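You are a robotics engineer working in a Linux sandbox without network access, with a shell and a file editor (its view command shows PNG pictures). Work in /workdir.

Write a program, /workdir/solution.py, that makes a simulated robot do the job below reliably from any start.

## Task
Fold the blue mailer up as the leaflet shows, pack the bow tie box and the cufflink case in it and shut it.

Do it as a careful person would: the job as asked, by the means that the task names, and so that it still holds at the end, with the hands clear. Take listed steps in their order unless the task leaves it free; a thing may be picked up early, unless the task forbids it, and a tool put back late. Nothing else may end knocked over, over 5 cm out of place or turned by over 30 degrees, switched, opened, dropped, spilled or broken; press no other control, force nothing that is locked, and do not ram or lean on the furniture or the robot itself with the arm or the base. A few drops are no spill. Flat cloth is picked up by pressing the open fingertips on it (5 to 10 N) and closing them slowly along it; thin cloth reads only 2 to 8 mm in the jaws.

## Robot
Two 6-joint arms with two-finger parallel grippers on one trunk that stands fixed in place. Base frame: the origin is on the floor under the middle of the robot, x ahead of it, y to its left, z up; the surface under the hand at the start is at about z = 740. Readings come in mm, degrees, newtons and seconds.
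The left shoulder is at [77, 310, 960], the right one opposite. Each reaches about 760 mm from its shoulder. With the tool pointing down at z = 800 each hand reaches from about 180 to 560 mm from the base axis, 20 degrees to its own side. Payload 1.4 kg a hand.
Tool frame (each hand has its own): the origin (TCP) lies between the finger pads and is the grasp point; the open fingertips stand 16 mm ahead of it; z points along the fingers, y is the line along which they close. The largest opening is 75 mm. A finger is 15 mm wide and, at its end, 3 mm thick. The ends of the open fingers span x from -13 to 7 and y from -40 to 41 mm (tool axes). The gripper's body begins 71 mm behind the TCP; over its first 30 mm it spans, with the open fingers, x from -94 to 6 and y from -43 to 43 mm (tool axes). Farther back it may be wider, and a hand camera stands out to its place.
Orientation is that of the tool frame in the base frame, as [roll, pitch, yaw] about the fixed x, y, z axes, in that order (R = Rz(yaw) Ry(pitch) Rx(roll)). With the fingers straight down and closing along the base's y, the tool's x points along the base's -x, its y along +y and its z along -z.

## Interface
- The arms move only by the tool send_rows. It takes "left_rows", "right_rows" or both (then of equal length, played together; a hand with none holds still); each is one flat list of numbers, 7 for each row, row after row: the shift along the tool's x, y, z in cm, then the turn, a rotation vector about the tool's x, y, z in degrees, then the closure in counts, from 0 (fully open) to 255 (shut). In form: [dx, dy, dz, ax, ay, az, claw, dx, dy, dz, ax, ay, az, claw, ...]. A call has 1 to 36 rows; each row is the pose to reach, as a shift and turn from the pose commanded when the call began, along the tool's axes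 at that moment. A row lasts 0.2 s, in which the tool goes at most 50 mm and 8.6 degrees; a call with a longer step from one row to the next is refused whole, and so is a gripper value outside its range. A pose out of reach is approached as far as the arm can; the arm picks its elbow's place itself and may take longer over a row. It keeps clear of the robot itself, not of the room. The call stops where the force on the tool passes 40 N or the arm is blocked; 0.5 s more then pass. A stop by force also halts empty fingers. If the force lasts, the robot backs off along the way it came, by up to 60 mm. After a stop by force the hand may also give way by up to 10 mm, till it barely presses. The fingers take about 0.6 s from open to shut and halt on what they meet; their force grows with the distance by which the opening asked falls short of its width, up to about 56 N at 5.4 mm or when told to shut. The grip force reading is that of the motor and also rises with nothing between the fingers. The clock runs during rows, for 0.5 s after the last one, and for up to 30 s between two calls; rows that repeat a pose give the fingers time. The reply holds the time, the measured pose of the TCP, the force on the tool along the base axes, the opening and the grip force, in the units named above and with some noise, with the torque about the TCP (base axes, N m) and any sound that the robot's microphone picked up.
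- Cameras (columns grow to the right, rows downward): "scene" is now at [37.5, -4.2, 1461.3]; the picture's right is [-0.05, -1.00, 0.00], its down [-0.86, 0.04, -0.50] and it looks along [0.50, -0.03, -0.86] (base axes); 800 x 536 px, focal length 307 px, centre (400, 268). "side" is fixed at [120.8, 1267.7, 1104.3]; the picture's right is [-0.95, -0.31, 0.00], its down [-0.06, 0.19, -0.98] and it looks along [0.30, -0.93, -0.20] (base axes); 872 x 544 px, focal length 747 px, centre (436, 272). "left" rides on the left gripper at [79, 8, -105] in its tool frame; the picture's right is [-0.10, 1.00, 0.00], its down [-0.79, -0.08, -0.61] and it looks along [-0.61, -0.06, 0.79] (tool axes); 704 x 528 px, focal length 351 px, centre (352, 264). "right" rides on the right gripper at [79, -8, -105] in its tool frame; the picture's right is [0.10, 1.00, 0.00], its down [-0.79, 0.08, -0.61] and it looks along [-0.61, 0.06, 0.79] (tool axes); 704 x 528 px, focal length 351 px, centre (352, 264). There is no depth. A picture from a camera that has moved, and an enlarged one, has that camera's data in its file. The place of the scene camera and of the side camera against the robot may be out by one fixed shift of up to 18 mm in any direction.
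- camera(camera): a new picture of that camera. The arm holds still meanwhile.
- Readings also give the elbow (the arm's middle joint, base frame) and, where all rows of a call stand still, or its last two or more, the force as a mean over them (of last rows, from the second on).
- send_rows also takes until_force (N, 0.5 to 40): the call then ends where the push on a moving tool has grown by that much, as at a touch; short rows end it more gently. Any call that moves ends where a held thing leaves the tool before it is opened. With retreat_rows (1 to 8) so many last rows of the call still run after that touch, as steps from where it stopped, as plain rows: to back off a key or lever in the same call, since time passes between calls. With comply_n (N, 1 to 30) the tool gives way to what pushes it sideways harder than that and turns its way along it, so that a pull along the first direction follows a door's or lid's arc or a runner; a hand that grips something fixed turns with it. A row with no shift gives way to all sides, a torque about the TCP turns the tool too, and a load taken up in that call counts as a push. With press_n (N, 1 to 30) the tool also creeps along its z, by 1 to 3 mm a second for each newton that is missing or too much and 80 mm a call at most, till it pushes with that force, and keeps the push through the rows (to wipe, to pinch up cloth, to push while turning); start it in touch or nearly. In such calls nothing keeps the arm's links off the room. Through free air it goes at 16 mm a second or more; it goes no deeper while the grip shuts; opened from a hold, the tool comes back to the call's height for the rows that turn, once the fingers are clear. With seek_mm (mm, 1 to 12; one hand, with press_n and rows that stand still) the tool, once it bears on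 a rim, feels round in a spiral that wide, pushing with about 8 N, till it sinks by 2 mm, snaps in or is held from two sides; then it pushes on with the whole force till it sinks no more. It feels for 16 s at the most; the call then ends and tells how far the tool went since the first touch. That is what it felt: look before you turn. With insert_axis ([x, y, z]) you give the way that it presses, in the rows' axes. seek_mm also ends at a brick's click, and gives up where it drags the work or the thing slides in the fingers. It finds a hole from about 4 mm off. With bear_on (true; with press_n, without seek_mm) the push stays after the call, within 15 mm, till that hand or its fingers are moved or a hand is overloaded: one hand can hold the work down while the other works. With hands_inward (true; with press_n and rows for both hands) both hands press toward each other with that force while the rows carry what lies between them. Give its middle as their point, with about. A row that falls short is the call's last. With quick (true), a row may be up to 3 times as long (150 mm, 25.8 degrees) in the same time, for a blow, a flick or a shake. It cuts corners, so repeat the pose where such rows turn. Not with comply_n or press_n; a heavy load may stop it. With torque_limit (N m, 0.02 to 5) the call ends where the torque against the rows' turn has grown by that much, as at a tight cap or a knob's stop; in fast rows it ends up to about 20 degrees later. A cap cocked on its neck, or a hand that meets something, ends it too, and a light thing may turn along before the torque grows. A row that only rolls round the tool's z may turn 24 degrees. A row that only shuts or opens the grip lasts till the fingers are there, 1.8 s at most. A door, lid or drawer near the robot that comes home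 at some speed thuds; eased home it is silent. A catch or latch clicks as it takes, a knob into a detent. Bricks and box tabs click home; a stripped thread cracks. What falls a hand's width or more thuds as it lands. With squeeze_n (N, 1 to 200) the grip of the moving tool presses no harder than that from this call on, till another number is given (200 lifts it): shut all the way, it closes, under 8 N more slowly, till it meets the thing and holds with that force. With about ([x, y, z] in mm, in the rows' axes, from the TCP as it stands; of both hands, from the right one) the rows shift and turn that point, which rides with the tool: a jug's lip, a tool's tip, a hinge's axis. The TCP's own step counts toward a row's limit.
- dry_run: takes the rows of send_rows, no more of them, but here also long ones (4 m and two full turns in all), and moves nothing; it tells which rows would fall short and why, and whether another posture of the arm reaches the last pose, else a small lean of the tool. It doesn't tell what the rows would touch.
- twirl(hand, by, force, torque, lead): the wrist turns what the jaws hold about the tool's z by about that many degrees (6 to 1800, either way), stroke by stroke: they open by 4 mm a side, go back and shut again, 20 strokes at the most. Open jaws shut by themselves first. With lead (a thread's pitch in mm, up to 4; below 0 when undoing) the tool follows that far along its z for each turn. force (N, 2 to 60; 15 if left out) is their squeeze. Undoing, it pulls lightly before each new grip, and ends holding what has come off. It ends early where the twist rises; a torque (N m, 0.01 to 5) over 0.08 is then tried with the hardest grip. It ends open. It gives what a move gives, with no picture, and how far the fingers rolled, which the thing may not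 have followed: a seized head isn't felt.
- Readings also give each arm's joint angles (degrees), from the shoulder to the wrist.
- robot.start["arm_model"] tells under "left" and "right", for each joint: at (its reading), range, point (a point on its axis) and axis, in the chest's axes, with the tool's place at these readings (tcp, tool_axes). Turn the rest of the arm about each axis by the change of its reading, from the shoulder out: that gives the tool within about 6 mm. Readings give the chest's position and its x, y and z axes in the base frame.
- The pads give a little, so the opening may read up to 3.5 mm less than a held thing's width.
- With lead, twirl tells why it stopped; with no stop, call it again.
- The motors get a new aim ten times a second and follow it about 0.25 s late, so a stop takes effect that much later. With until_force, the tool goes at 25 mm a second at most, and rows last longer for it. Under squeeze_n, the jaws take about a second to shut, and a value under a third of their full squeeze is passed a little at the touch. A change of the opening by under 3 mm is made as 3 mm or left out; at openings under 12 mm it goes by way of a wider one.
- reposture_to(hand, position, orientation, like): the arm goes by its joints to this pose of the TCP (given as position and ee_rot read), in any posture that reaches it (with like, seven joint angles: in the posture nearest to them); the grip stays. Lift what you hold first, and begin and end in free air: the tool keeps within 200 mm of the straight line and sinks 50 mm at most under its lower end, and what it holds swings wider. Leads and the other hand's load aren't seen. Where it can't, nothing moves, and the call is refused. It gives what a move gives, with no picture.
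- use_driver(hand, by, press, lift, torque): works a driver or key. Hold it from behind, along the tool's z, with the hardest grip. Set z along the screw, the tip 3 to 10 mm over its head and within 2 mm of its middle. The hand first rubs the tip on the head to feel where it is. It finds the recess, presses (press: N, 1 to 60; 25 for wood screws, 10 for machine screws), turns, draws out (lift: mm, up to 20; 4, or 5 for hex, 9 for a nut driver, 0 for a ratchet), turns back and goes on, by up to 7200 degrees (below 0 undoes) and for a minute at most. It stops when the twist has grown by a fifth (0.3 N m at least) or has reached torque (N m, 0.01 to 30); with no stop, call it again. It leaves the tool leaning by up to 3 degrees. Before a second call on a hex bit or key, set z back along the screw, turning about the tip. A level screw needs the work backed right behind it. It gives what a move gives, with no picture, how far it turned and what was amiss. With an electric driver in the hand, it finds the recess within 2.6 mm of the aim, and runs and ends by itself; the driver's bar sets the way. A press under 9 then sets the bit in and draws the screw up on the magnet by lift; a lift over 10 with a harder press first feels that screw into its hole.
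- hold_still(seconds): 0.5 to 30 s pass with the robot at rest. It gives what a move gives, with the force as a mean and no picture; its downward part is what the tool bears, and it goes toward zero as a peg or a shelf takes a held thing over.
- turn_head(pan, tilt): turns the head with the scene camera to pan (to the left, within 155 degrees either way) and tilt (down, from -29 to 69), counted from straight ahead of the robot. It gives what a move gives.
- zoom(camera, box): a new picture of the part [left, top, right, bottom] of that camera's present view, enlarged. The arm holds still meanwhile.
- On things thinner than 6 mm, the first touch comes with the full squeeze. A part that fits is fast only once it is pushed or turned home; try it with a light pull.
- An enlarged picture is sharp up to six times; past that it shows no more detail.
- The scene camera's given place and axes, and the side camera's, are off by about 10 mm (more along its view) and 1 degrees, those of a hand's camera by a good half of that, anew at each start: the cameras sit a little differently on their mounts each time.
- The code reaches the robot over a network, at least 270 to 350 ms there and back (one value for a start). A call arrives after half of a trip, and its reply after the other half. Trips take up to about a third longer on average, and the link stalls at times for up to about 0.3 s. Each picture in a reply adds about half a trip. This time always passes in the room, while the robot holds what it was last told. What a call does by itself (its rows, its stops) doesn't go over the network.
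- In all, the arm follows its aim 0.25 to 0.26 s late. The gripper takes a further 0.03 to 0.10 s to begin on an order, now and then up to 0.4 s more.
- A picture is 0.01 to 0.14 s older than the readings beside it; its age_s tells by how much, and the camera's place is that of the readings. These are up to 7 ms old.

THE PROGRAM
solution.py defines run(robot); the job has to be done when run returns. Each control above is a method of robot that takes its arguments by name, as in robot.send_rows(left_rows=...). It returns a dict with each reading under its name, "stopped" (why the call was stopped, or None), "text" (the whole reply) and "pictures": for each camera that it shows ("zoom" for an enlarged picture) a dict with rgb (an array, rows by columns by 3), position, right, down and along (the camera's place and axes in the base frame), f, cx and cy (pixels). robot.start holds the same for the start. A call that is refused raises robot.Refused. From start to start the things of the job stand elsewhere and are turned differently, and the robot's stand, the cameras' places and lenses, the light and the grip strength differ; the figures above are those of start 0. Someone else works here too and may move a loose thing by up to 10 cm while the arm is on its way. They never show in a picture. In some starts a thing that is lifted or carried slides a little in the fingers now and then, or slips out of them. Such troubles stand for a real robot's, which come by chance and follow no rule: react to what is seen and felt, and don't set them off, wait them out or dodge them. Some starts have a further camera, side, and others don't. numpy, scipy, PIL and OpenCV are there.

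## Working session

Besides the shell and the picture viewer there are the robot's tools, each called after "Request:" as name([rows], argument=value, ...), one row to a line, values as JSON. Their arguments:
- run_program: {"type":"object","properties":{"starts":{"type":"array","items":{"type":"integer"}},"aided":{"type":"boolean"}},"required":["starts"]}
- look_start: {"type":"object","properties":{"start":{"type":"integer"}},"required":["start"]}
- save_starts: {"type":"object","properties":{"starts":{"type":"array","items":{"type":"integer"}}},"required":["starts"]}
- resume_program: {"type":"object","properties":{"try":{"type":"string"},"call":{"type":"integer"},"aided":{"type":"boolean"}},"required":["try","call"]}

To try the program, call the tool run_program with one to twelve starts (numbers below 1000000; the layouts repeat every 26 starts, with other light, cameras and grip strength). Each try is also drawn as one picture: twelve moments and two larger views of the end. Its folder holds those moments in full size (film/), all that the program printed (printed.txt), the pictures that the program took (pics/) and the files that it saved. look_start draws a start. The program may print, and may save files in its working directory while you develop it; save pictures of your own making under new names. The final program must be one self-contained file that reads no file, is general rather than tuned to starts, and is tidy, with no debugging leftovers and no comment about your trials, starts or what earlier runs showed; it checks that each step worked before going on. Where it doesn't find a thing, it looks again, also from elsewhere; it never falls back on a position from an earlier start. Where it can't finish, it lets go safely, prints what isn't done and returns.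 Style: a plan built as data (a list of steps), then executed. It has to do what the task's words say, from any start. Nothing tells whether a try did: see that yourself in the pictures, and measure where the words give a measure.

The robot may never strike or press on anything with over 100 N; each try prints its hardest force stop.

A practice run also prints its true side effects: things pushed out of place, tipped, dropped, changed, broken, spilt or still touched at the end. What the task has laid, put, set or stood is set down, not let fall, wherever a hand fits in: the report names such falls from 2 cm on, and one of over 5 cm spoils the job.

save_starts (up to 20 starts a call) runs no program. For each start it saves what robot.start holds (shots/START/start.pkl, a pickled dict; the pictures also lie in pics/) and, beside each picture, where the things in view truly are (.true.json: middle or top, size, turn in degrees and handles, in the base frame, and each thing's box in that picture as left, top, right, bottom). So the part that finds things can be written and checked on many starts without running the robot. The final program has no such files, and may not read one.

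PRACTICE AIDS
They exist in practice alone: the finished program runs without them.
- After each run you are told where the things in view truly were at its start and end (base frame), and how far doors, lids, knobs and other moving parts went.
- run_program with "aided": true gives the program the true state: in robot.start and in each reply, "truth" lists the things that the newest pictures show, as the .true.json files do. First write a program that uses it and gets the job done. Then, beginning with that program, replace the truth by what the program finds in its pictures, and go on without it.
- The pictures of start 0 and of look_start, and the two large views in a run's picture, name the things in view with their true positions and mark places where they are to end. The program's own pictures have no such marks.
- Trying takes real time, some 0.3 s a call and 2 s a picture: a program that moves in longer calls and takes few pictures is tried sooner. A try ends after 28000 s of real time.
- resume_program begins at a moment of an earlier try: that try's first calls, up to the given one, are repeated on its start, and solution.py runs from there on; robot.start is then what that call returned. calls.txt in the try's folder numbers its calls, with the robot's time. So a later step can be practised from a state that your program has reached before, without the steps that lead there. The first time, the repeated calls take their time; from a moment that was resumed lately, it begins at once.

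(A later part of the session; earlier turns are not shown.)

```bash
cd /workdir && cat src/3_motion.py
```

```text
# ---------------------------------------------------------------- motion

OPEN = 75.0
JOINT_STIFFNESS = np.radians(vec(80, 80, 80, 20, 20, 20)) * 1000  # N mm for each degree
JOINT_FRICTION = vec(0.3, 0.7, 0.55, 0.3, 0.42, 0.48)  # degrees by which a joint trails


class Goal(namedtuple('Goal', 'tip axes opening force lever step swing')):
    """A fingertip pose in the base frame, and the force to exert at `lever` from the tip.

    It is reached at `step` mm a row, in a straight line or, with `swing`, joint by joint.
    """

    def but(self, shift=0, **changes):
        return self._replace(**{'tip': self.tip + shift, **changes})

    def back(self, distance, **changes):
        return self.but(-distance * self.axes[:, 2], **changes)

    def turned(self, pivot, spin, **changes):
        return self.but(tip=pivot + turn(spin) @ (self.tip - pivot), axes=turn(spin) @ self.axes,
                        **changes)


def goal(tip, axes, opening=0.0, force=(0, 0, 0), lever=(0, 0, 0), step=30, swing=False):
    return Goal(vec(*tip), axes, opening, vec(*force), vec(*lever), step, swing)


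def clears_stand(side, joints):
    """Whether the hand camera and the wrist keep off the robot's own stand."""
    tip, axes, _ = forward(side, joints)
    camera, wrist = tip + axes @ vec(79, 0, -121), tip - axes @ LINKS[5]
    return (camera[0] > 208 or camera[2] > 895) and wrist[0] > 190


Move = namedtuple('Move', 'paths free options')


def move(paths, **options):
    """One call's worth of motion: a list of goals for each hand that takes part."""
    return Move(paths, False, options)


def hover(paths, **options):
    """A move that ends in free air, where the arms' sag can be learnt."""
    return Move(paths, True, options)


class Arm:
    """Turns goals into rows, making up for the soft joints and their friction."""

    def __init__(self, side, reply):
        self.side, self.name = side, 'left' if side == LEFT else 'right'
        self.model = Kinematics(side)
        self.sag, self.slack = np.zeros(6), np.zeros(6)
        self.read(reply)
        self.opening = OPEN
        self.give_in()

    def read(self, reply):
        self.joints = np.delete(reply[self.name + '_joint angles'], 2).astype(float)
        self.width = reply[self.name + '_grip_width']
        self.push = vec(*reply.get(self.name + '_mean force', reply[self.name + '_force']))

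    def give_in(self):
        """Takes the place where the arm stands as the one commanded."""
        self.aim, self.sent = self.joints.copy(), self.joints.copy()
        self.strain = np.zeros(6)
        self.force, self.lever = np.zeros((2, 3))

    @property
    def tip(self):
        return self.model.pose(self.joints)[0]

    def here(self, **changes):
        """The goal that was last aimed at."""
        return goal(*self.model.pose(self.aim), self.opening, self.force, self.lever).but(**changes)

    def reaches(self, *goals):
        return all(joints is not None and clears_stand(self.side, joints)
                   for joints in (self.model.joints(g.tip, g.axes) for g in goals))

    def solve(self, tip, axes):
        joints = self.model.joints(tip, axes)
        if joints is None:
            raise Setback(f'the {self.name} arm cannot reach {np.round(tip)}')
        return joints

    def rows_needed(self, start, end):
        a, b = self.solve(start.tip, start.axes), self.solve(end.tip, end.axes)
        poses = [self.model.pose(a + (b - a) * k / 6) for k in range(7)] if end.swing \
            else [start[:2], end[:2]]
        way = sum(np.linalg.norm(q[0] - p[0]) for p, q in zip(poses, poses[1:]))
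        angle = sum(np.linalg.norm(rotvec(p[1].T @ q[1])) for p, q in zip(poses, poses[1:]))
        return int(np.ceil(max(way / end.step, angle / min(7, end.step / 2), 0.1,
                               np.linalg.norm(end.force - start.force) / 9)))

    def between(self, start, end, share):
        if end.swing:
            a, b = self.solve(start.tip, start.axes), self.solve(end.tip, end.axes)
            joints = a + (b - a) * share
        else:
            joints = self.solve(start.tip + (end.tip - start.tip) * share,
                                start.axes @ turn(share * rotvec(start.axes.T @ end.axes)))
        return (joints, start.force + (end.force - start.force) * share,
                start.lever + (end.lever - start.lever) * share, end.opening)

    def loaded(self, joints, force, lever):
        """The joint angles to ask for so that the arm stands at these and exerts the force."""
        tip, _, hinges = forward(self.side, joints)
        torque = vec(*(np.cross(axis, tip + lever - place) @ force for place, axis in hinges))
        return joints + self.sag + torque / JOINT_STIFFNESS

    def command(self, joints, force, lever, opening):
        """Aims at the next state, and gives the joint angles to ask for on the way there."""
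        self.slack = np.clip(self.slack + (joints - self.aim) / 0.2, -1, 1)
        self.aim, self.force, self.lever, self.opening = joints, force, lever, opening
        return self.loaded(joints, force, lever) + self.strain + self.slack * JOINT_FRICTION

    def tcp(self, joints):
        tip, axes, _ = forward(self.side, joints)
        return tip - axes @ TCP_TO_TIP, axes

    def stride(self, a, b):
        """The step between two commands, as a share of the longest that a row may take."""
        (p, turned), (q, axes) = self.tcp(a), self.tcp(b)
        return max(np.linalg.norm(q - p) / 48, np.linalg.norm(rotvec(turned.T @ axes)) / 8.2)

    def row(self, joints, opening):
        (origin, frame), (place, axes) = self.tcp(self.sent), self.tcp(joints)
        return [float(value) for value in (*((place - origin) @ frame / 10),
                                           *rotvec(frame.T @ axes),
                                           round(255 * (1 - opening / OPEN)))]


SHORTFALL = re.compile(r'\(row (\d+):.*?short by ([\d.]+) mm and ([\d.]+) degrees')


def as_rows(arms, commands):
    """The robot's arguments for a list of commands, each with joints and opening for every arm."""
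    return {arm.name + '_rows': [value for command in commands for value in arm.row(*command[k])]
            for k, arm in enumerate(arms)}


class Rig:
    """The two arms, the cameras and the microphone."""

    def __init__(self, robot):
        self.robot = robot
        self.arms = {side: Arm(side, robot.start) for side in SIDES}
        self.overview, self.clicks = None, 0

    def call(self, control, **arguments):
        try:
            reply = getattr(self.robot, control)(**arguments)
        except self.robot.Refused as refusal:
            raise Setback(f'{control} was refused: {refusal}') from refusal
        self.clicks += str(reply.get('heard')).count('click')
        if 'left_joint angles' in reply:
            for arm in self.arms.values():
                arm.read(reply)
        return reply

    def move(self, paths, rest=0, wait=0, firm=False, **options):
        """Takes each hand through its list of goals; hands keep time goal by goal.

        The last goal is kept for `rest` rows and `wait` seconds more.
        What the arms fall short of a firm move's end is made up for in the next firm move.
        """
        arms = [self.arms[side] for side in paths]
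        starts, plan = [arm.here() for arm in arms], []
        for index in range(max(map(len, paths.values()))):
            ends = [path[min(index, len(path) - 1)] for path in paths.values()]
            count = max(arm.rows_needed(a, b) for arm, a, b in zip(arms, starts, ends))
            plan += [[arm.between(a, b, (k + 1) / count) for arm, a, b in zip(arms, starts, ends)]
                     for k in range(count)]
            starts = ends
        commands = []
        for index, states in enumerate(plan + plan[-1:] * rest):
            for arm in () if firm else arms:
                arm.strain *= 1 - 1 / max(min(len(plan), 4) - index, 1)
            commands.append([(arm.command(*state), arm.opening) for arm, state in zip(arms, states)])
        self.send(arms, commands, **options)
        if wait:
            self.call('hold_still', seconds=wait)
        for arm in arms if firm else ():
            arm.strain = np.clip(arm.strain + 0.8 * (arm.aim - arm.joints), -5, 5)

    def send(self, arms, commands, carrying=False, **options):
        """Sends joint commands as rows.

        Card that slips from the fingers does not end the move, nor does a row that falls just short.
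        """
        while commands:
            rows, last = [], [arm.sent for arm in arms]
            for asked in commands:
                count = 1 + int(max(arm.stride(a, b) for arm, a, (b, _) in zip(arms, last, asked)))
                rows += [[(a + (b - a) * (k + 1) / count, opening)
                          for a, (b, opening) in zip(last, asked)] for k in range(count)]
                last = [joints for joints, _ in asked]
            played = min(len(rows), 36)
            try:
                reply = self.call('send_rows', **options, **as_rows(arms, rows[:played]))
                stopped, short = reply['stopped'], SHORTFALL.search(reply['text'])
            except Setback as refusal:
                stopped, short = str(refusal), None
            slip = None if carrying else re.search(r'row (\d+).*left the tool', stopped or '')
            if short or slip:
                played = min(int((short or slip)[1]), len(rows) - bool(slip))
            for arm, (joints, _) in zip(arms, rows[played - 1]):
                arm.sent = arm.joints.copy() if stopped else joints
            if short and (float(short[2]) > 18 or float(short[3]) > 7):
                stopped = 'out of reach'
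            if stopped and not slip:
                for arm in arms:
                    arm.give_in()
                raise Setback(f'a move was stopped: {stopped}')
            commands = rows[played:]

    def play(self, *moves):
        for paths, free, options in moves:
            self.move(paths, **options)
            for side in paths if free else ():
                arm = self.arms[side]
                arm.sag += np.clip(0.6 * (arm.aim - arm.joints), -0.3, 0.3)

    def can_play(self, moves):
        return all(self.arms[side].reaches(*path) for m in moves for side, path in m.paths.items())

    def rehearse(self, moves):
        """Whether the robot itself finds the ends of these moves in reach and clear of itself."""
        goals, commands = {side: arm.here() for side, arm in self.arms.items()}, []
        for paths, _, _ in moves:
            goals.update({side: path[-1] for side, path in paths.items()})
            commands.append([(arm.loaded(arm.solve(g.tip, g.axes), g.force, g.lever), g.opening)
                             for arm, g in zip(self.arms.values(), goals.values())])
        with contextlib.suppress(Setback):
            reply = self.call('dry_run', **as_rows(self.arms.values(), commands))
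            return 'every row is in reach' in reply['text']

    def choose(self, candidates):
        """The first list of moves that the arms can follow, if possible with nothing short."""
        feasible = list(itertools.islice(filter(self.can_play, candidates), 6))
        if not feasible:
            raise OutOfReach('the work is out of reach')
        return next(filter(self.rehearse, feasible), feasible[0])

    def pin_down(self, side, target):
        """Goes to a goal by an absolute order, which makes the commanded pose known exactly."""
        arm = self.arms[side]
        joints = arm.solve(target.tip, target.axes)
        place, axes = arm.tcp(joints)
        angles = Rotation.from_matrix(axes).as_euler('xyz', degrees=True)
        self.call('reposture_to', hand=arm.name, position=place.tolist(), orientation=angles.tolist())
        arm.give_in()
        arm.aim, arm.sent = joints, joints

    def scene(self):
        """The scene camera's whole view."""
        self.overview = View(self.call('camera', camera='scene')['pictures']['scene'])
        return self.overview

    def closeup(self, points, margin):
        """The scene camera's enlarged view of some points and a margin round them."""
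        view, points = self.overview, np.atleast_2d(points)
        pixels = view.project(points)
        low, high = pixels.min(0), pixels.max(0)
        half = (high - low) / 2 + margin * view.scale(points.mean(0))
        half = view.size * min(np.max(half / view.size), 0.5)
        middle = np.clip((low + high) / 2, half, view.size - half)
        box = [int(round(value)) for value in (*(middle - half), *(middle + half))]
        picture = self.call('zoom', camera='scene', box=box)['pictures']['zoom']
        return View(picture, view.camera, view.horizon)

    def snapshot(self, side):
        """A hand camera's picture, with the joint readings and the camera's nominal mount."""
        arm = self.arms[side]
        view = View(self.call('camera', camera=arm.name)['pictures'][arm.name])
        tip, axes, _ = forward(side, arm.joints)
        mount = Camera((view.camera.place - tip) @ axes, axes.T @ view.camera.axes)
        view.camera = arm.model.camera(arm.joints, mount)
        return Snapshot(view, arm.joints, mount)
```

```bash
cd /workdir && cat src/4_moves.py
```

```text
# ---------------------------------------------------------------- manoeuvres

UPRIGHT = tool_axes(-Z, -X)
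CREEP = 12  # seconds for which a crease is held so that it keeps about 0.6 of its fold
ITEM_SQUEEZE = 12
Hold = namedtuple('Hold', 'lengthwise leans offset')
Grasp = namedtuple('Grasp', 'goal lookout lean height')
HUB = vec(0, 50, 0)
DRAG_SPOTS = [(vec(*a, CARD), vec(*b, CARD)) for a, b in (
    ((-140, 0), (140, 0)), ((0, -45), (0, 200)), ((-118, -90), (118, 90)), ((118, -90), (-118, 90)))]


def outward(side):
    """The base direction toward an arm's own side."""
    return -side * Y


def leaning(side, sideways, ahead=0.0, camera=-X):
    """Tool axes pointing down, the hand leaning to its own side and back toward the robot."""
    return tool_axes(-Z - outward(side) * np.tan(np.radians(sideways))
                     + X * np.tan(np.radians(ahead)), camera)


def slanted(out, tilt, camera, lean=0.0):
    """Tool axes pointing down, the hand tilted toward `out` and leaning toward its camera."""
    return tool_axes((-out * sin(tilt) - Z * cos(tilt)) * cos(lean) - camera * sin(lean), camera)


class Workbench:
    """What the robot knows of the table, and the manoeuvres, each built as a list of moves."""

    def __init__(self, robot):
        self.rig = Rig(robot)
        self.arms = self.rig.arms
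        self.mailer, self.edge = None, None

    def at(self, point, hand, finger=None, **how):
        """A goal given in the mailer's frame, for the fingertip on the side `finger` if named."""
        axes = self.mailer.axes
        if finger is not None:
            how['lever'] = hand[:, 1] * np.sign(hand[:, 1] @ finger) * how['opening'] / 2
            point = point - how['lever']
        for key in ('force', 'lever'):
            how[key] = axes @ how.get(key, np.zeros(3))
        return goal(self.mailer.world(point), axes @ hand, **how)

    def on(self, panel, angles, point, hand, **how):
        """A goal given on the flat blank, carried along by a panel at these angles."""
        axes, origin = self.mailer.but(angles).frames()[panel]
        return goal(origin + axes @ point, axes @ hand, **how)

    def spot(self, panel, radius, angles, shift=0.0):
        """A point `radius` from a panel's crease, were the creases at these angles, and the way
        in which folding moves it. Both are in the mailer's frame."""
        axes, origin = self.mailer.but(angles).frames()[panel]
        point = origin + axes @ (PANELS[panel].hinge + radius * PANELS[panel].outward + shift)
        return self.mailer.local(point), axes[:, 2] @ self.mailer.axes

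    def push(self, panel, radius, angles, hand, force=0.0, shift=0.0, step=15, **how):
        """The goal at which a fingertip holds a panel, from its outer face, at these angles."""
        point, way = self.spot(panel, radius, angles, shift)
        return self.at(point - CARD * way, hand, force=force * way, step=step, **how)

    def aside(self, side, **how):
        """Where a hand waits, out of the scene camera's view of the work."""
        how.setdefault('opening', self.arms[side].opening)
        return goal(vec(260, 0, TABLE + 180) + 480 * outward(side), UPRIGHT, step=45, swing=True,
                    **how)

    def drag_stroke(self, spots, end, spin):
        """Both fingertips' paths for sliding the blank's hub to `end` while turning it."""
        def pose(share):
            body = self.mailer.but({'yaw': self.mailer['yaw'] + spin * share})
            hub = self.mailer.world(HUB) * (1 - share) + end * share
            return body.but(zip('xy', hub - body.axes @ HUB))

        paths = {}
        for side, spot in zip(SIDES, sorted(spots, key=lambda p: -pose(0.5).world(p)[1])):
            tips = [pose(k / 8).world(spot) for k in range(10)]
            on = [goal(a, leaning(side, 22, 15), force=5 * unit(b - a) - 6 * Z, step=15)
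                  for a, b in zip(tips, tips[1:])]
            first, last = (g.but(force=np.zeros(3), step=30) for g in (on[0], on[-1]))
            paths[side] = [first.but(50 * Z, step=45, swing=True), first.but(10 * Z),
                           first.but(step=8), first.but(force=-6 * Z), *on, on[-1],
                           last.but(force=-4 * Z), last.but(5 * Z, step=8), last.but(50 * Z)]
        feasible = all(self.arms[side].reaches(*path)
                       and min(g.tip[0] for g in path) > max(self.edge + 25, 250)
                       for side, path in paths.items())
        apart = min(a.tip[1] - b.tip[1] for a, b in zip(paths[LEFT], paths[RIGHT]))
        return (apart if feasible else 0), paths, pose(1)

    def peel(self, side, panel, length, camera, shift, lean, span=OPEN, squeeze=14, top=44):
        """Bends up a flap that lies flat.

        One fingertip pins the card behind the crease, the other one bears on the flap's edge,
        and the hand rolls over the first.
        """
        hinge, out = PANELS[panel].hinge + shift + 5 * sin(lean) * Z, PANELS[panel].outward
        pin = hinge + (length - span) * out + CARD / 2 * Z

        def fingers(angle=0.0, gap=0.0, lift=0.0, bearing=1.0, opening=span, step=8, **how):
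            edge = hinge + out * (length * cos(angle) + CARD / 2 * sin(angle)) \
                + Z * (length * sin(angle) - CARD / 2 * cos(angle))
            line = edge - pin - lift * Z
            along = unit(out * line[2] - Z * (line @ out)) * cos(lean) - camera * sin(lean)
            return self.at(edge - line / 2 + gap * out, tool_axes(along, camera),
                           opening=opening, lever=line / 2 * bearing, step=step, **how)

        beside, load = fingers(gap=8, lift=6), -27 * Z - squeeze / 2.5 * out
        rolled = [fingers(angle, bearing=-1.1, opening=0, force=load, step=12)
                  for angle in np.linspace(5, top, 8)]
        let_go = rolled[-1].but(opening=OPEN)
        clear = fingers(top / 2, step=30).but(45 * Z)
        return [
            hover({side: [beside.but(70 * Z, step=45, swing=True), beside.but(12 * Z, step=30)]}),
            move({side: [beside, beside.but(force=-3 * Z),
                         fingers(gap=-1, lift=6, force=-3 * Z - 1.5 * out, step=5),
                         fingers(bearing=-0.5, force=-27 * Z)]}),
            move({side: [fingers(bearing=-0.7, opening=0, force=load)] * 4 + rolled},
                 squeeze_n=squeeze),
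            move({side: [let_go, let_go, let_go.but(force=np.zeros(3)), clear]}, squeeze_n=200)]

    def raise_back_wall(self, side, near, lean):
        """Lifts the lid by its tuck flap, then presses the back wall far over and waits."""
        hand = slanted(Y, 50, near, lean)
        holder = self.at(vec(0, -24, CARD), slanted(-Y, 55, near, 7), step=8)

        def wall(radius, angle, force=0.0, step=15):
            return self.push('back', radius, {'back': angle}, hand, force, step=step)

        under = self.at(vec(0, 289, 4), hand, step=10)
        outside = self.at(vec(0, 321, 6), hand, step=20)
        return [
            hover({-side: [holder.but(90 * Z, step=45, swing=True), holder.but(12 * Z, step=30)],
                   side: [outside.but(55 * Z, step=45, swing=True), outside]}),
            move({-side: [holder, holder.but(force=-22 * Z)]}),
            move({side: [under] + [wall(np.interp(angle, (0, 30), (228, 215)), angle, 1.2, 25)
                                   for angle in range(5, 106, 10)]
                  + [wall(170, 92, 1.5, 20), wall(52, 87, 4, 20)]}),
            move({side: [wall(52, angle, 6 + (angle - 95) / 10, 12)
                         for angle in (95, 110, 125, 135, 145, 155)]}, wait=CREEP),
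            move({side: [wall(52, angle) for angle in (140, 120, 100, 70)] + [wall(130, 50, step=30)]}),
            move({-side: [holder, holder.but(20 * Z), holder.back(70, step=30).but(40 * Z)]})]

    def raise_front_wall(self, side, near, lean):
        """Swings the front wall up by its faces, then presses it far over and waits.

        The other hand stands behind the back wall, so that the mailer cannot slide off.
        """
        def held(angle, tilt, radius=42, step=12, **how):
            point, _ = self.spot('front', radius, {'front': angle})
            return self.at(point, slanted(-Y, tilt, near, lean), step=step, **how)

        def pressed(angle, force):
            return self.push('front', 50, {'front': angle}, slanted(-Y, -12, near, lean), force,
                             opening=22, finger=-Y, step=12)

        stop = self.at(vec(0, 65, 13), slanted(Y, 54, near, lean), step=10)
        back = self.mailer.axes @ Y
        under, taken = held(20, 50, 45, opening=36), held(38, 50, force=-3 * Z, step=8)
        free = held(85, 5, 50, opening=36)
        return [
            hover({side: [under.but(-35 * back + 50 * Z, step=45, swing=True),
                          under.but(-35 * back + 3 * Z, step=30)],
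                   -side: [stop.but(70 * back + 50 * Z, step=45, swing=True),
                           stop.but(20 * back, step=30)]}),
            move({-side: [stop]}),
            move({side: [under, held(30, 50, opening=20, step=8), taken, taken, taken]}),
            move({side: [held(angle, 90 - angle, force=-8 * Z) for angle in range(45, 106, 10)]}),
            move({side: [pressed(105, 4), pressed(105, 5)]
                  + [pressed(angle, 6 + (angle - 95) / 10) for angle in (115, 125, 135, 145, 152)]},
                 wait=CREEP),
            move({side: [pressed(125, 2), pressed(100, 0), free, free.back(60, step=30)],
                  -side: [stop, stop, stop, stop.but(50 * back + 50 * Z, step=30)]})]

    def wall_grip(self, camera, shift, lean):
        """The goal at which a hand has the upright front wall between its shut fingers."""
        point, _ = self.spot('front', 34, {'front': 87}, shift)
        return self.at(point, slanted(-Y, 3, camera, lean), step=12)

    def take_wall(self, side, grip, press):
        around = grip.but(opening=40)
        return [hover({side: [around.back(40, step=45, swing=True).but(45 * Z),
                              around.back(15, step=30).but(30 * Z)]}),
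                move({side: [around, grip.but(opening=14), grip, grip, grip.but(force=-press * Z)]})]

    def leave_wall(self, side, grip):
        around = grip.but(opening=40)
        return [move({side: [grip, around, around, around.back(40, step=30).but(45 * Z)]})]

    def carry_box(self, side, camera, end):
        """Slides the mailer toward a place by its front wall, as far as one grip allows."""
        grip = self.wall_grip(camera, 0 * X, 12)
        point, hand = self.mailer.local(grip.tip), self.mailer.axes.T @ grip.axes
        change = vec(end['x'] - self.mailer['x'], end['y'] - self.mailer['y'],
                     wrap(end['yaw'] - self.mailer['yaw']))
        path, reached = [], self.mailer
        for share in np.linspace(0, 1, 13):
            body = self.mailer.but({key: self.mailer[key] + share * step
                                    for key, step in zip(PLACE, change)})
            on = goal(body.world(point), body.axes @ hand, force=-2 * Z, step=20)
            if not self.arms[side].reaches(on, on.back(40).but(45 * Z)):
                break
            path, reached = path + [on], body
        if not path:
            return 0, [], reached
        return (len(path), self.take_wall(side, grip, 2) + [move({side: path})]
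                + self.leave_wall(side, path[-1].but(force=np.zeros(3))), reached)

    def fold_ear(self, side, wall, lean, top=144):
        """Pushes an ear round into the box with a fingertip, low down, and waits."""
        panel, out = (wall + ' ear', side), PANELS[wall].outward
        hand = turn(-20 * side * Z) @ slanted(side * X, 57, -Y, lean)
        upright = 86 if wall == 'front' else self.mailer[wall]

        def pressed(angle, force=0.0, radius=42):
            return self.push(panel, radius, {panel: angle, wall: upright}, hand, force, 78 * out)

        start, away = pressed(self.mailer[panel] - 25, radius=45), self.mailer.axes @ (side * X)
        return [
            hover({side: [start.but(70 * away + 70 * Z, step=45, swing=True),
                          start.but(40 * away + 5 * Z, step=30)]}),
            move({side: [start] + [pressed(angle, 1 + angle / 90)
                                   for angle in np.linspace(self.mailer[panel], top, 10)]}, wait=CREEP),
            move({side: [pressed(100), pressed(70), pressed(60, radius=75).but(30 * away + 50 * Z)]})]

    def right_back_wall(self, side, lean):
        """Pushes the back wall, which sinks when jolted, upright by its corner."""
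        hand = turn(-12 * side * Z) @ slanted(side * X, 65, -Y, lean)

        def pressed(angle, force=0.0):
            return self.push('back', 46, {'back': angle}, hand, force, 88 * side * X, step=8)

        start, away = pressed(self.mailer['back'] - 15), self.mailer.axes @ (side * X)
        return [hover({side: [start.but(90 * away + 40 * Z, step=45, swing=True),
                              start.but(35 * away, step=30)]}),
                move({side: [start.but(step=15), pressed(80, 1), pressed(90, 3)]}, rest=3),
                move({side: [pressed(85), pressed(75), pressed(72).but(90 * away + 20 * Z, step=30)]})]

    def roll_side(self, side, grip, lean):
        """Rolls a side wall up over the ears, pinches it and presses its tabs home.

        If it lies flat, the other hand, which holds the front wall, tips the box for a finger to
        get under. If it stands in an arch, the open fingers gather it up.
        """
        out, inner, away = side * X, ('inner', side), self.mailer.axes @ (side * X)
        tipped = grip.turned(self.mailer.world(-98 * out), self.mailer.axes @ (-5 * side * Y), step=8)

        def hand(tilt):
            return slanted(out, tilt, -Y, lean)

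        def pressed(outer, top, fold, radius, tilt, opening, force):
            angles = {('outer', side): outer, ('top', side): top, inner: fold}
            return self.push(inner, radius, angles, hand(tilt), force, -12 * Y, opening=opening,
                             finger=-out)

        def sweep(*stages):
            stages = np.array(stages, float)
            shares = np.arange(1, 3 * len(stages) - 2) / 3
            return [pressed(*(np.interp(share, range(len(stages)), column) for column in stages.T))
                    for share in shares]

        def gathered(distance, tilt, opening):
            return self.at(vec(distance * side, -12, 45), hand(tilt), opening=opening, finger=out,
                           step=15)

        if self.mailer['outer', side] > 25:
            start = gathered(190, 45, OPEN)
            rolling = [
                hover({side: [start.but(70 * Z, step=45, swing=True), start]}),
                move({side: [gathered(102, 45, OPEN), gathered(101, 30, 66), gathered(101, 15, 58),
                             gathered(102, 0, 50), pressed(90, 88, 68, 58, 0, 44, 3)]}, rest=2)]
        else:
            under = self.at(vec(214 * side, -12, 8.5), hand(50), step=8)
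            rolling = [
                hover({side: [under.but(45 * away + 60 * Z, step=45, swing=True),
                              under.but(45 * away + 2 * Z, step=30)]}),
                move({-side: [grip, tipped]}),
                move({side: [under]}),
                move({-side: [grip, grip.but(force=-15 * Z)]}),
                move({side: sweep((6, 0, 2, 40, 50, 0, 0), (22, 6, 8, 40, 50, 0, 1),
                                  (45, 15, 16, 40, 42, 24, 1.2), (70, 25, 26, 41, 30, 48, 1.5),
                                  (88, 35, 36, 44, 15, 68, 2), (90, 45, 46, 46, 3, 72, 2.5))}),
                move({side: sweep((90, 45, 46, 46, 3, 72, 2.5), (90, 58, 55, 48, 0, 68, 3),
                                  (90, 75, 62, 54, 0, 56, 3), (90, 88, 68, 58, 0, 44, 3))}, rest=2)]
        pinch = self.at(vec(95 * side, -12, 14), hand(0), step=10)
        loose = pinch.but(opening=30)
        top = self.at(vec(93 * side, -8, 72), hand(0), step=8)
        return rolling + [
            move({side: [pinch.but(-9 * away, opening=30), pinch.but(-5 * away, opening=20),
                         pinch, pinch]}, rest=3),
            move({side: [pinch.but(opening=12)] * 3 + [loose, top.but(12 * Z, opening=30, step=30)]}),
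            move({side: [top.but(12 * Z), top.but(12 * Z), top, top.but(force=-18 * Z)]}, rest=4),
            move({side: [top, top.back(30, step=30).but(15 * Z + 40 * away)]})]

    def seat_tabs(self, side, lean):
        """Presses on a rolled side wall from above, over each of its tabs."""
        tops = [self.at(vec(side * 92, v, 71), slanted(-Y, 8, side * X, lean), step=8)
                for v in (-30, 18)]
        return [hover({side: [tops[0].but(70 * Z, step=45, swing=True), tops[0].but(12 * Z, step=30)]}),
                *(move({side: [top.but(12 * Z), top, *[top.but(force=-22 * Z)] * 5, top, top.but(12 * Z)]})
                  for top in tops),
                move({side: [tops[0].but(60 * Z, step=30)]})]

    def wing_grip(self, side, wing, lid, lean=37, **how):
        hand = tool_axes(-Y * cos(lean) - side * X * sin(lean), side * X)
        return self.on(('wing', side), {('wing', side): wing, 'lid': lid},
                       vec(side * 131, 200, CARD / 2), hand, **{'step': 14, **how})

    def fold_wings(self, end):
        """Twists both wings forward at once and draws the lid down by them, into the box."""
        def both(path, kind=move):
            return kind({side: path(side) for side in SIDES})

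        def taken(side):
            return self.wing_grip(side, max(self.mailer['wing', side], 20), lid)

        def around(side):
            lying = self.wing_grip(side, self.mailer['wing', side], self.mailer['lid'])
            return taken(side).but(tip=lying.tip, opening=50)

        def closing(side):
            return taken(side).but(0.6 * (around(side).tip - taken(side).tip), opening=25)

        lid = max(self.mailer['lid'], 6)
        return [
            both(lambda s: [around(s).back(65, step=45, swing=True), around(s).back(35, step=30)], hover),
            both(lambda s: [around(s), closing(s)] + [taken(s)] * 3),
            both(lambda s: [self.wing_grip(s, wing, lid) for wing in
                            np.linspace(max(self.mailer['wing', s], 20), 93, 9)[1:]]),
            both(lambda s: [self.wing_grip(s, 93, angle) for angle in np.linspace(lid, end, 6)]
                 + [self.wing_grip(s, 89, end)])]

    def lower_lid(self, side, lean, lid, end):
        """One hand leaves its wing and presses the lid further down by the tuck flap."""
        def pressed(angle, bend=6, force=0.0):
            return self.push('tuck', 22, {'lid': angle, 'tuck': self.mailer['tuck'] + bend},
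                             slanted(-Y, 0, side * X, lean), force, step=12)

        land, away = pressed(lid - 2, 0), self.mailer.axes @ (side * X)
        return [move({side: self.leave_wing(side, lid)}),
                hover({side: [land.but(150 * away + 50 * Z, step=45, swing=True),
                              land.but(35 * Z, step=30), land.but(15 * Z, step=30)]}),
                move({side: [land]}),
                move({-side: self.leave_wing(-side, lid)}),
                move({side: [pressed(angle, force=angle / 45) for angle in np.linspace(lid, end, 6)]},
                     wait=CREEP),
                move({side: [pressed(angle, 0) for angle in np.linspace(end - 8, 28, 5)]
                      + [pressed(28, 0).but(40 * Z, step=30)]})]

    def leave_wing(self, side, lid):
        around = self.wing_grip(side, 89, lid, opening=18)
        return [around, around, around.back(30),
                around.back(30, step=30).but(self.mailer.axes @ (90 * side * X) + 25 * Z)]

    def corner(self, side, lean, lid, tuck, radius, tilt, force, roof=0.0):
        """The goal at which the nearer fingertip holds the tuck flap at these angles, while
        the other finger lies `roof` above the lid."""
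        opening = min((radius * sin(tuck) + 2 + roof) / cos(lid - tilt), OPEN)
        point, _ = self.spot('tuck', radius, {'lid': lid, 'tuck': tuck})
        hinge, _ = self.spot('lid', 0, {})
        at = self.push('tuck', radius, {'lid': lid, 'tuck': tuck}, slanted(-Y, tilt, side * X, lean),
                       step=12, opening=opening, finger=-Y)
        return at.but(force=self.mailer.axes @ unit(hinge - point) * force)

    def backstop(self, side, tilt):
        """The goal at which a fingertip stands behind the back wall, and the ways there and away."""
        back, away = self.mailer.axes @ Y, self.mailer.axes @ (side * X)
        stop = self.at(vec(0, 66 + 14 * sin(tilt), 56), slanted(-Y, tilt, side * X, 40), step=10)
        way = [stop.but(190 * away - 10 * back + 60 * Z, step=45, swing=True),
               stop.but(130 * away + 18 * back + 30 * Z, step=30), stop.but(18 * back, step=30)]
        return stop, way, way[:0:-1]

    def fold_tuck(self, side, lean, stop_tilt):
        """Folds the tuck flap by pushing its free edge toward the lid's hinge."""
        def edge(lid, tuck, tilt, force, gap=0.0):
            point, _ = self.spot('tuck', 61, {'lid': lid, 'tuck': tuck})
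            hinge, _ = self.spot('lid', 0, {})
            return self.at(point - vec(0, 5 + gap, 17), slanted(-Y, tilt, side * X, lean),
                           force=force * unit(hinge - point), step=10)

        def sweep(start, end):
            stages = np.linspace(start, end, 4)[1:]
            return move({side: [edge(*stage) for stage in stages],
                         -side: [stop.but(force=-0.9 * stage[3] * back) for stage in stages]},
                        firm=True)

        back, away = self.mailer.axes @ Y, self.mailer.axes @ (side * X)
        stop, come, leave = self.backstop(-side, stop_tilt)
        lid, tuck = self.mailer['lid'], self.mailer['tuck']
        stages = [(lid, tuck, -12, 0), (lid, tuck + 8, -12, 6), (lid - 1, 45, -10, 5.5),
                  (50, 70, -5, 4.5), (48, 95, 0, 4), (46, 115, 8, 4)]
        before = edge(*stages[0], gap=18)
        return [hover({side: [before.but(150 * away + 50 * Z, step=45, swing=True),
                              before.but(40 * Z, step=30), before], -side: come}),
                move({side: [edge(*stages[0], gap=1)], -side: [stop]}, firm=True),
                *(sweep(a, b) for a, b in zip(stages, stages[1:])),
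                move({side: [edge(*stages[-1])], -side: [stop.but(force=-3.6 * back)]}, firm=True,
                     wait=CREEP / 2),
                move({side: [edge(48, 95, 0, 2), edge(48, 70, -5, 0), edge(48, 55, -5, 0, 12),
                             edge(48, 55, -5, 0, 12).but(70 * Z + 60 * away, step=30)],
                      -side: [stop.but(force=-2 * back), stop] + leave})]

    def shut_lid(self, side, lean, stop_tilt):
        def corner(*stage):
            return self.corner(side, lean, *stage)

        def sweep(start, end):
            stages = np.linspace(start, end, 4)[1:]
            return move({side: [corner(*stage) for stage in stages],
                         -side: [stop.but(force=-0.75 * stage[4] * back) for stage in stages]}, firm=True)

        def roof(angle, force):
            return self.push('lid', 98, {'lid': angle}, slanted(-Y, 30, side * X, lean), force,
                             step=10, opening=55, finger=Y)

        back, away = self.mailer.axes @ Y, self.mailer.axes @ (side * X)
        stop, come, leave = self.backstop(-side, stop_tilt)
        lid, tuck = self.mailer['lid'], self.mailer['tuck']
        stages = [(lid, tuck - 3, 48, 36, 0, 15), (lid, 85, 48, 40, 2.5, 10),
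                  (lid, 100, 46, 43, 4, 6), (52, 110, 45, 45, 5, 0), (60, 109, 38, 47, 6, 0),
                  (67, 105, 31, 48, 6, 0), (72, 100, 25, 48, 4, 0)]
        land = corner(*stages[0])
        return [
            hover({side: [land.but(150 * away + 60 * Z - 15 * back, step=45, swing=True), land.but(40 * Z - 15 * back, step=30),
                          land.but(8 * Z - 12 * back, step=30)],
                   -side: come}),
            move({side: [land], -side: [stop]}, firm=True),
            *(sweep(a, b) for a, b in zip(stages, stages[1:])),
            move({side: [roof(72, 3), roof(80, 4), roof(91, 5), roof(91, 8)], -side: [stop]}, wait=CREEP),
            move({side: [roof(90, 0), roof(80, 0), roof(60, 0)]}),
            move({side: [roof(60, 0).but(60 * Z, step=30)], -side: leave})]

    def press_lid(self, side, lean):
        """Presses the lid home near its front edge."""
        def pressed(angle, force=0.0):
            return self.push('lid', 100, {'lid': angle}, slanted(-Y, 0, side * X, lean), force, step=10)

        above = pressed(self.mailer['lid'] - 6)
        return [hover({side: [above.but(70 * Z, step=45, swing=True), above.but(10 * Z, step=30)]}),
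                move({side: [above, pressed(85, 3), pressed(89, 5)]}, wait=CREEP),
                move({side: [pressed(85), pressed(70).but(50 * Z, step=30)]})]

    def grasps(self, body, side, hold):
        """The ways of taking an item."""
        to_arm = (shoulder(side) - body.origin) @ body.axes
        for tilt, lean, sign in itertools.product((0, 8, 15), hold.leans, SIDES):
            camera, across = (sign * Y, X) if hold.lengthwise else (sign * X, Y)
            across, height = across * np.sign(across @ to_arm), 4.5 + 25 * sin(tilt)
            tip = (height + self.mailer.floor_under(body.origin)) * Z - hold.offset * camera
            hand, steep = (body.axes @ slanted(across, tilt, camera, angle)
                           for angle in (lean, 0 if hold.lengthwise else lean))
            yield Grasp(goal(body.world(tip), hand, step=10),
                        goal(body.world(78 * Z), steep, OPEN, step=45), lean, height)

    def pick_up(self, side, grasp, width):
        around = grasp.but(opening=min(width + 20, OPEN))
        return [move({side: [around.but(32 * Z, step=25)]}, firm=True, rest=1),
                move({side: [around]}, firm=True),
                move({side: [grasp]}, firm=True, rest=5, squeeze_n=ITEM_SQUEEZE)]

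    def set_down(self, side, route, width):
        """Carries an item along a route, sets it down at the end, lets go and draws back."""
        *way, place = route
        up = unit(way[-1].tip - place.tip)
        around = place.but(opening=min(width + 7, OPEN), step=20)
        return [move({side: way + [place.but(30 * up, step=20)]}, firm=True, rest=1, carrying=True),
                move({side: [place.but(24 * up)]}, firm=True, rest=1, carrying=True),
                move({side: [place.but(6 * up), place.but(force=-2 * Z, step=5)]}, firm=True,
                     carrying=True),
                move({side: [around] * 3}, firm=True, squeeze_n=200),
                move({side: [around.but(20 * up), around.but(85 * up, step=35)]})]
```

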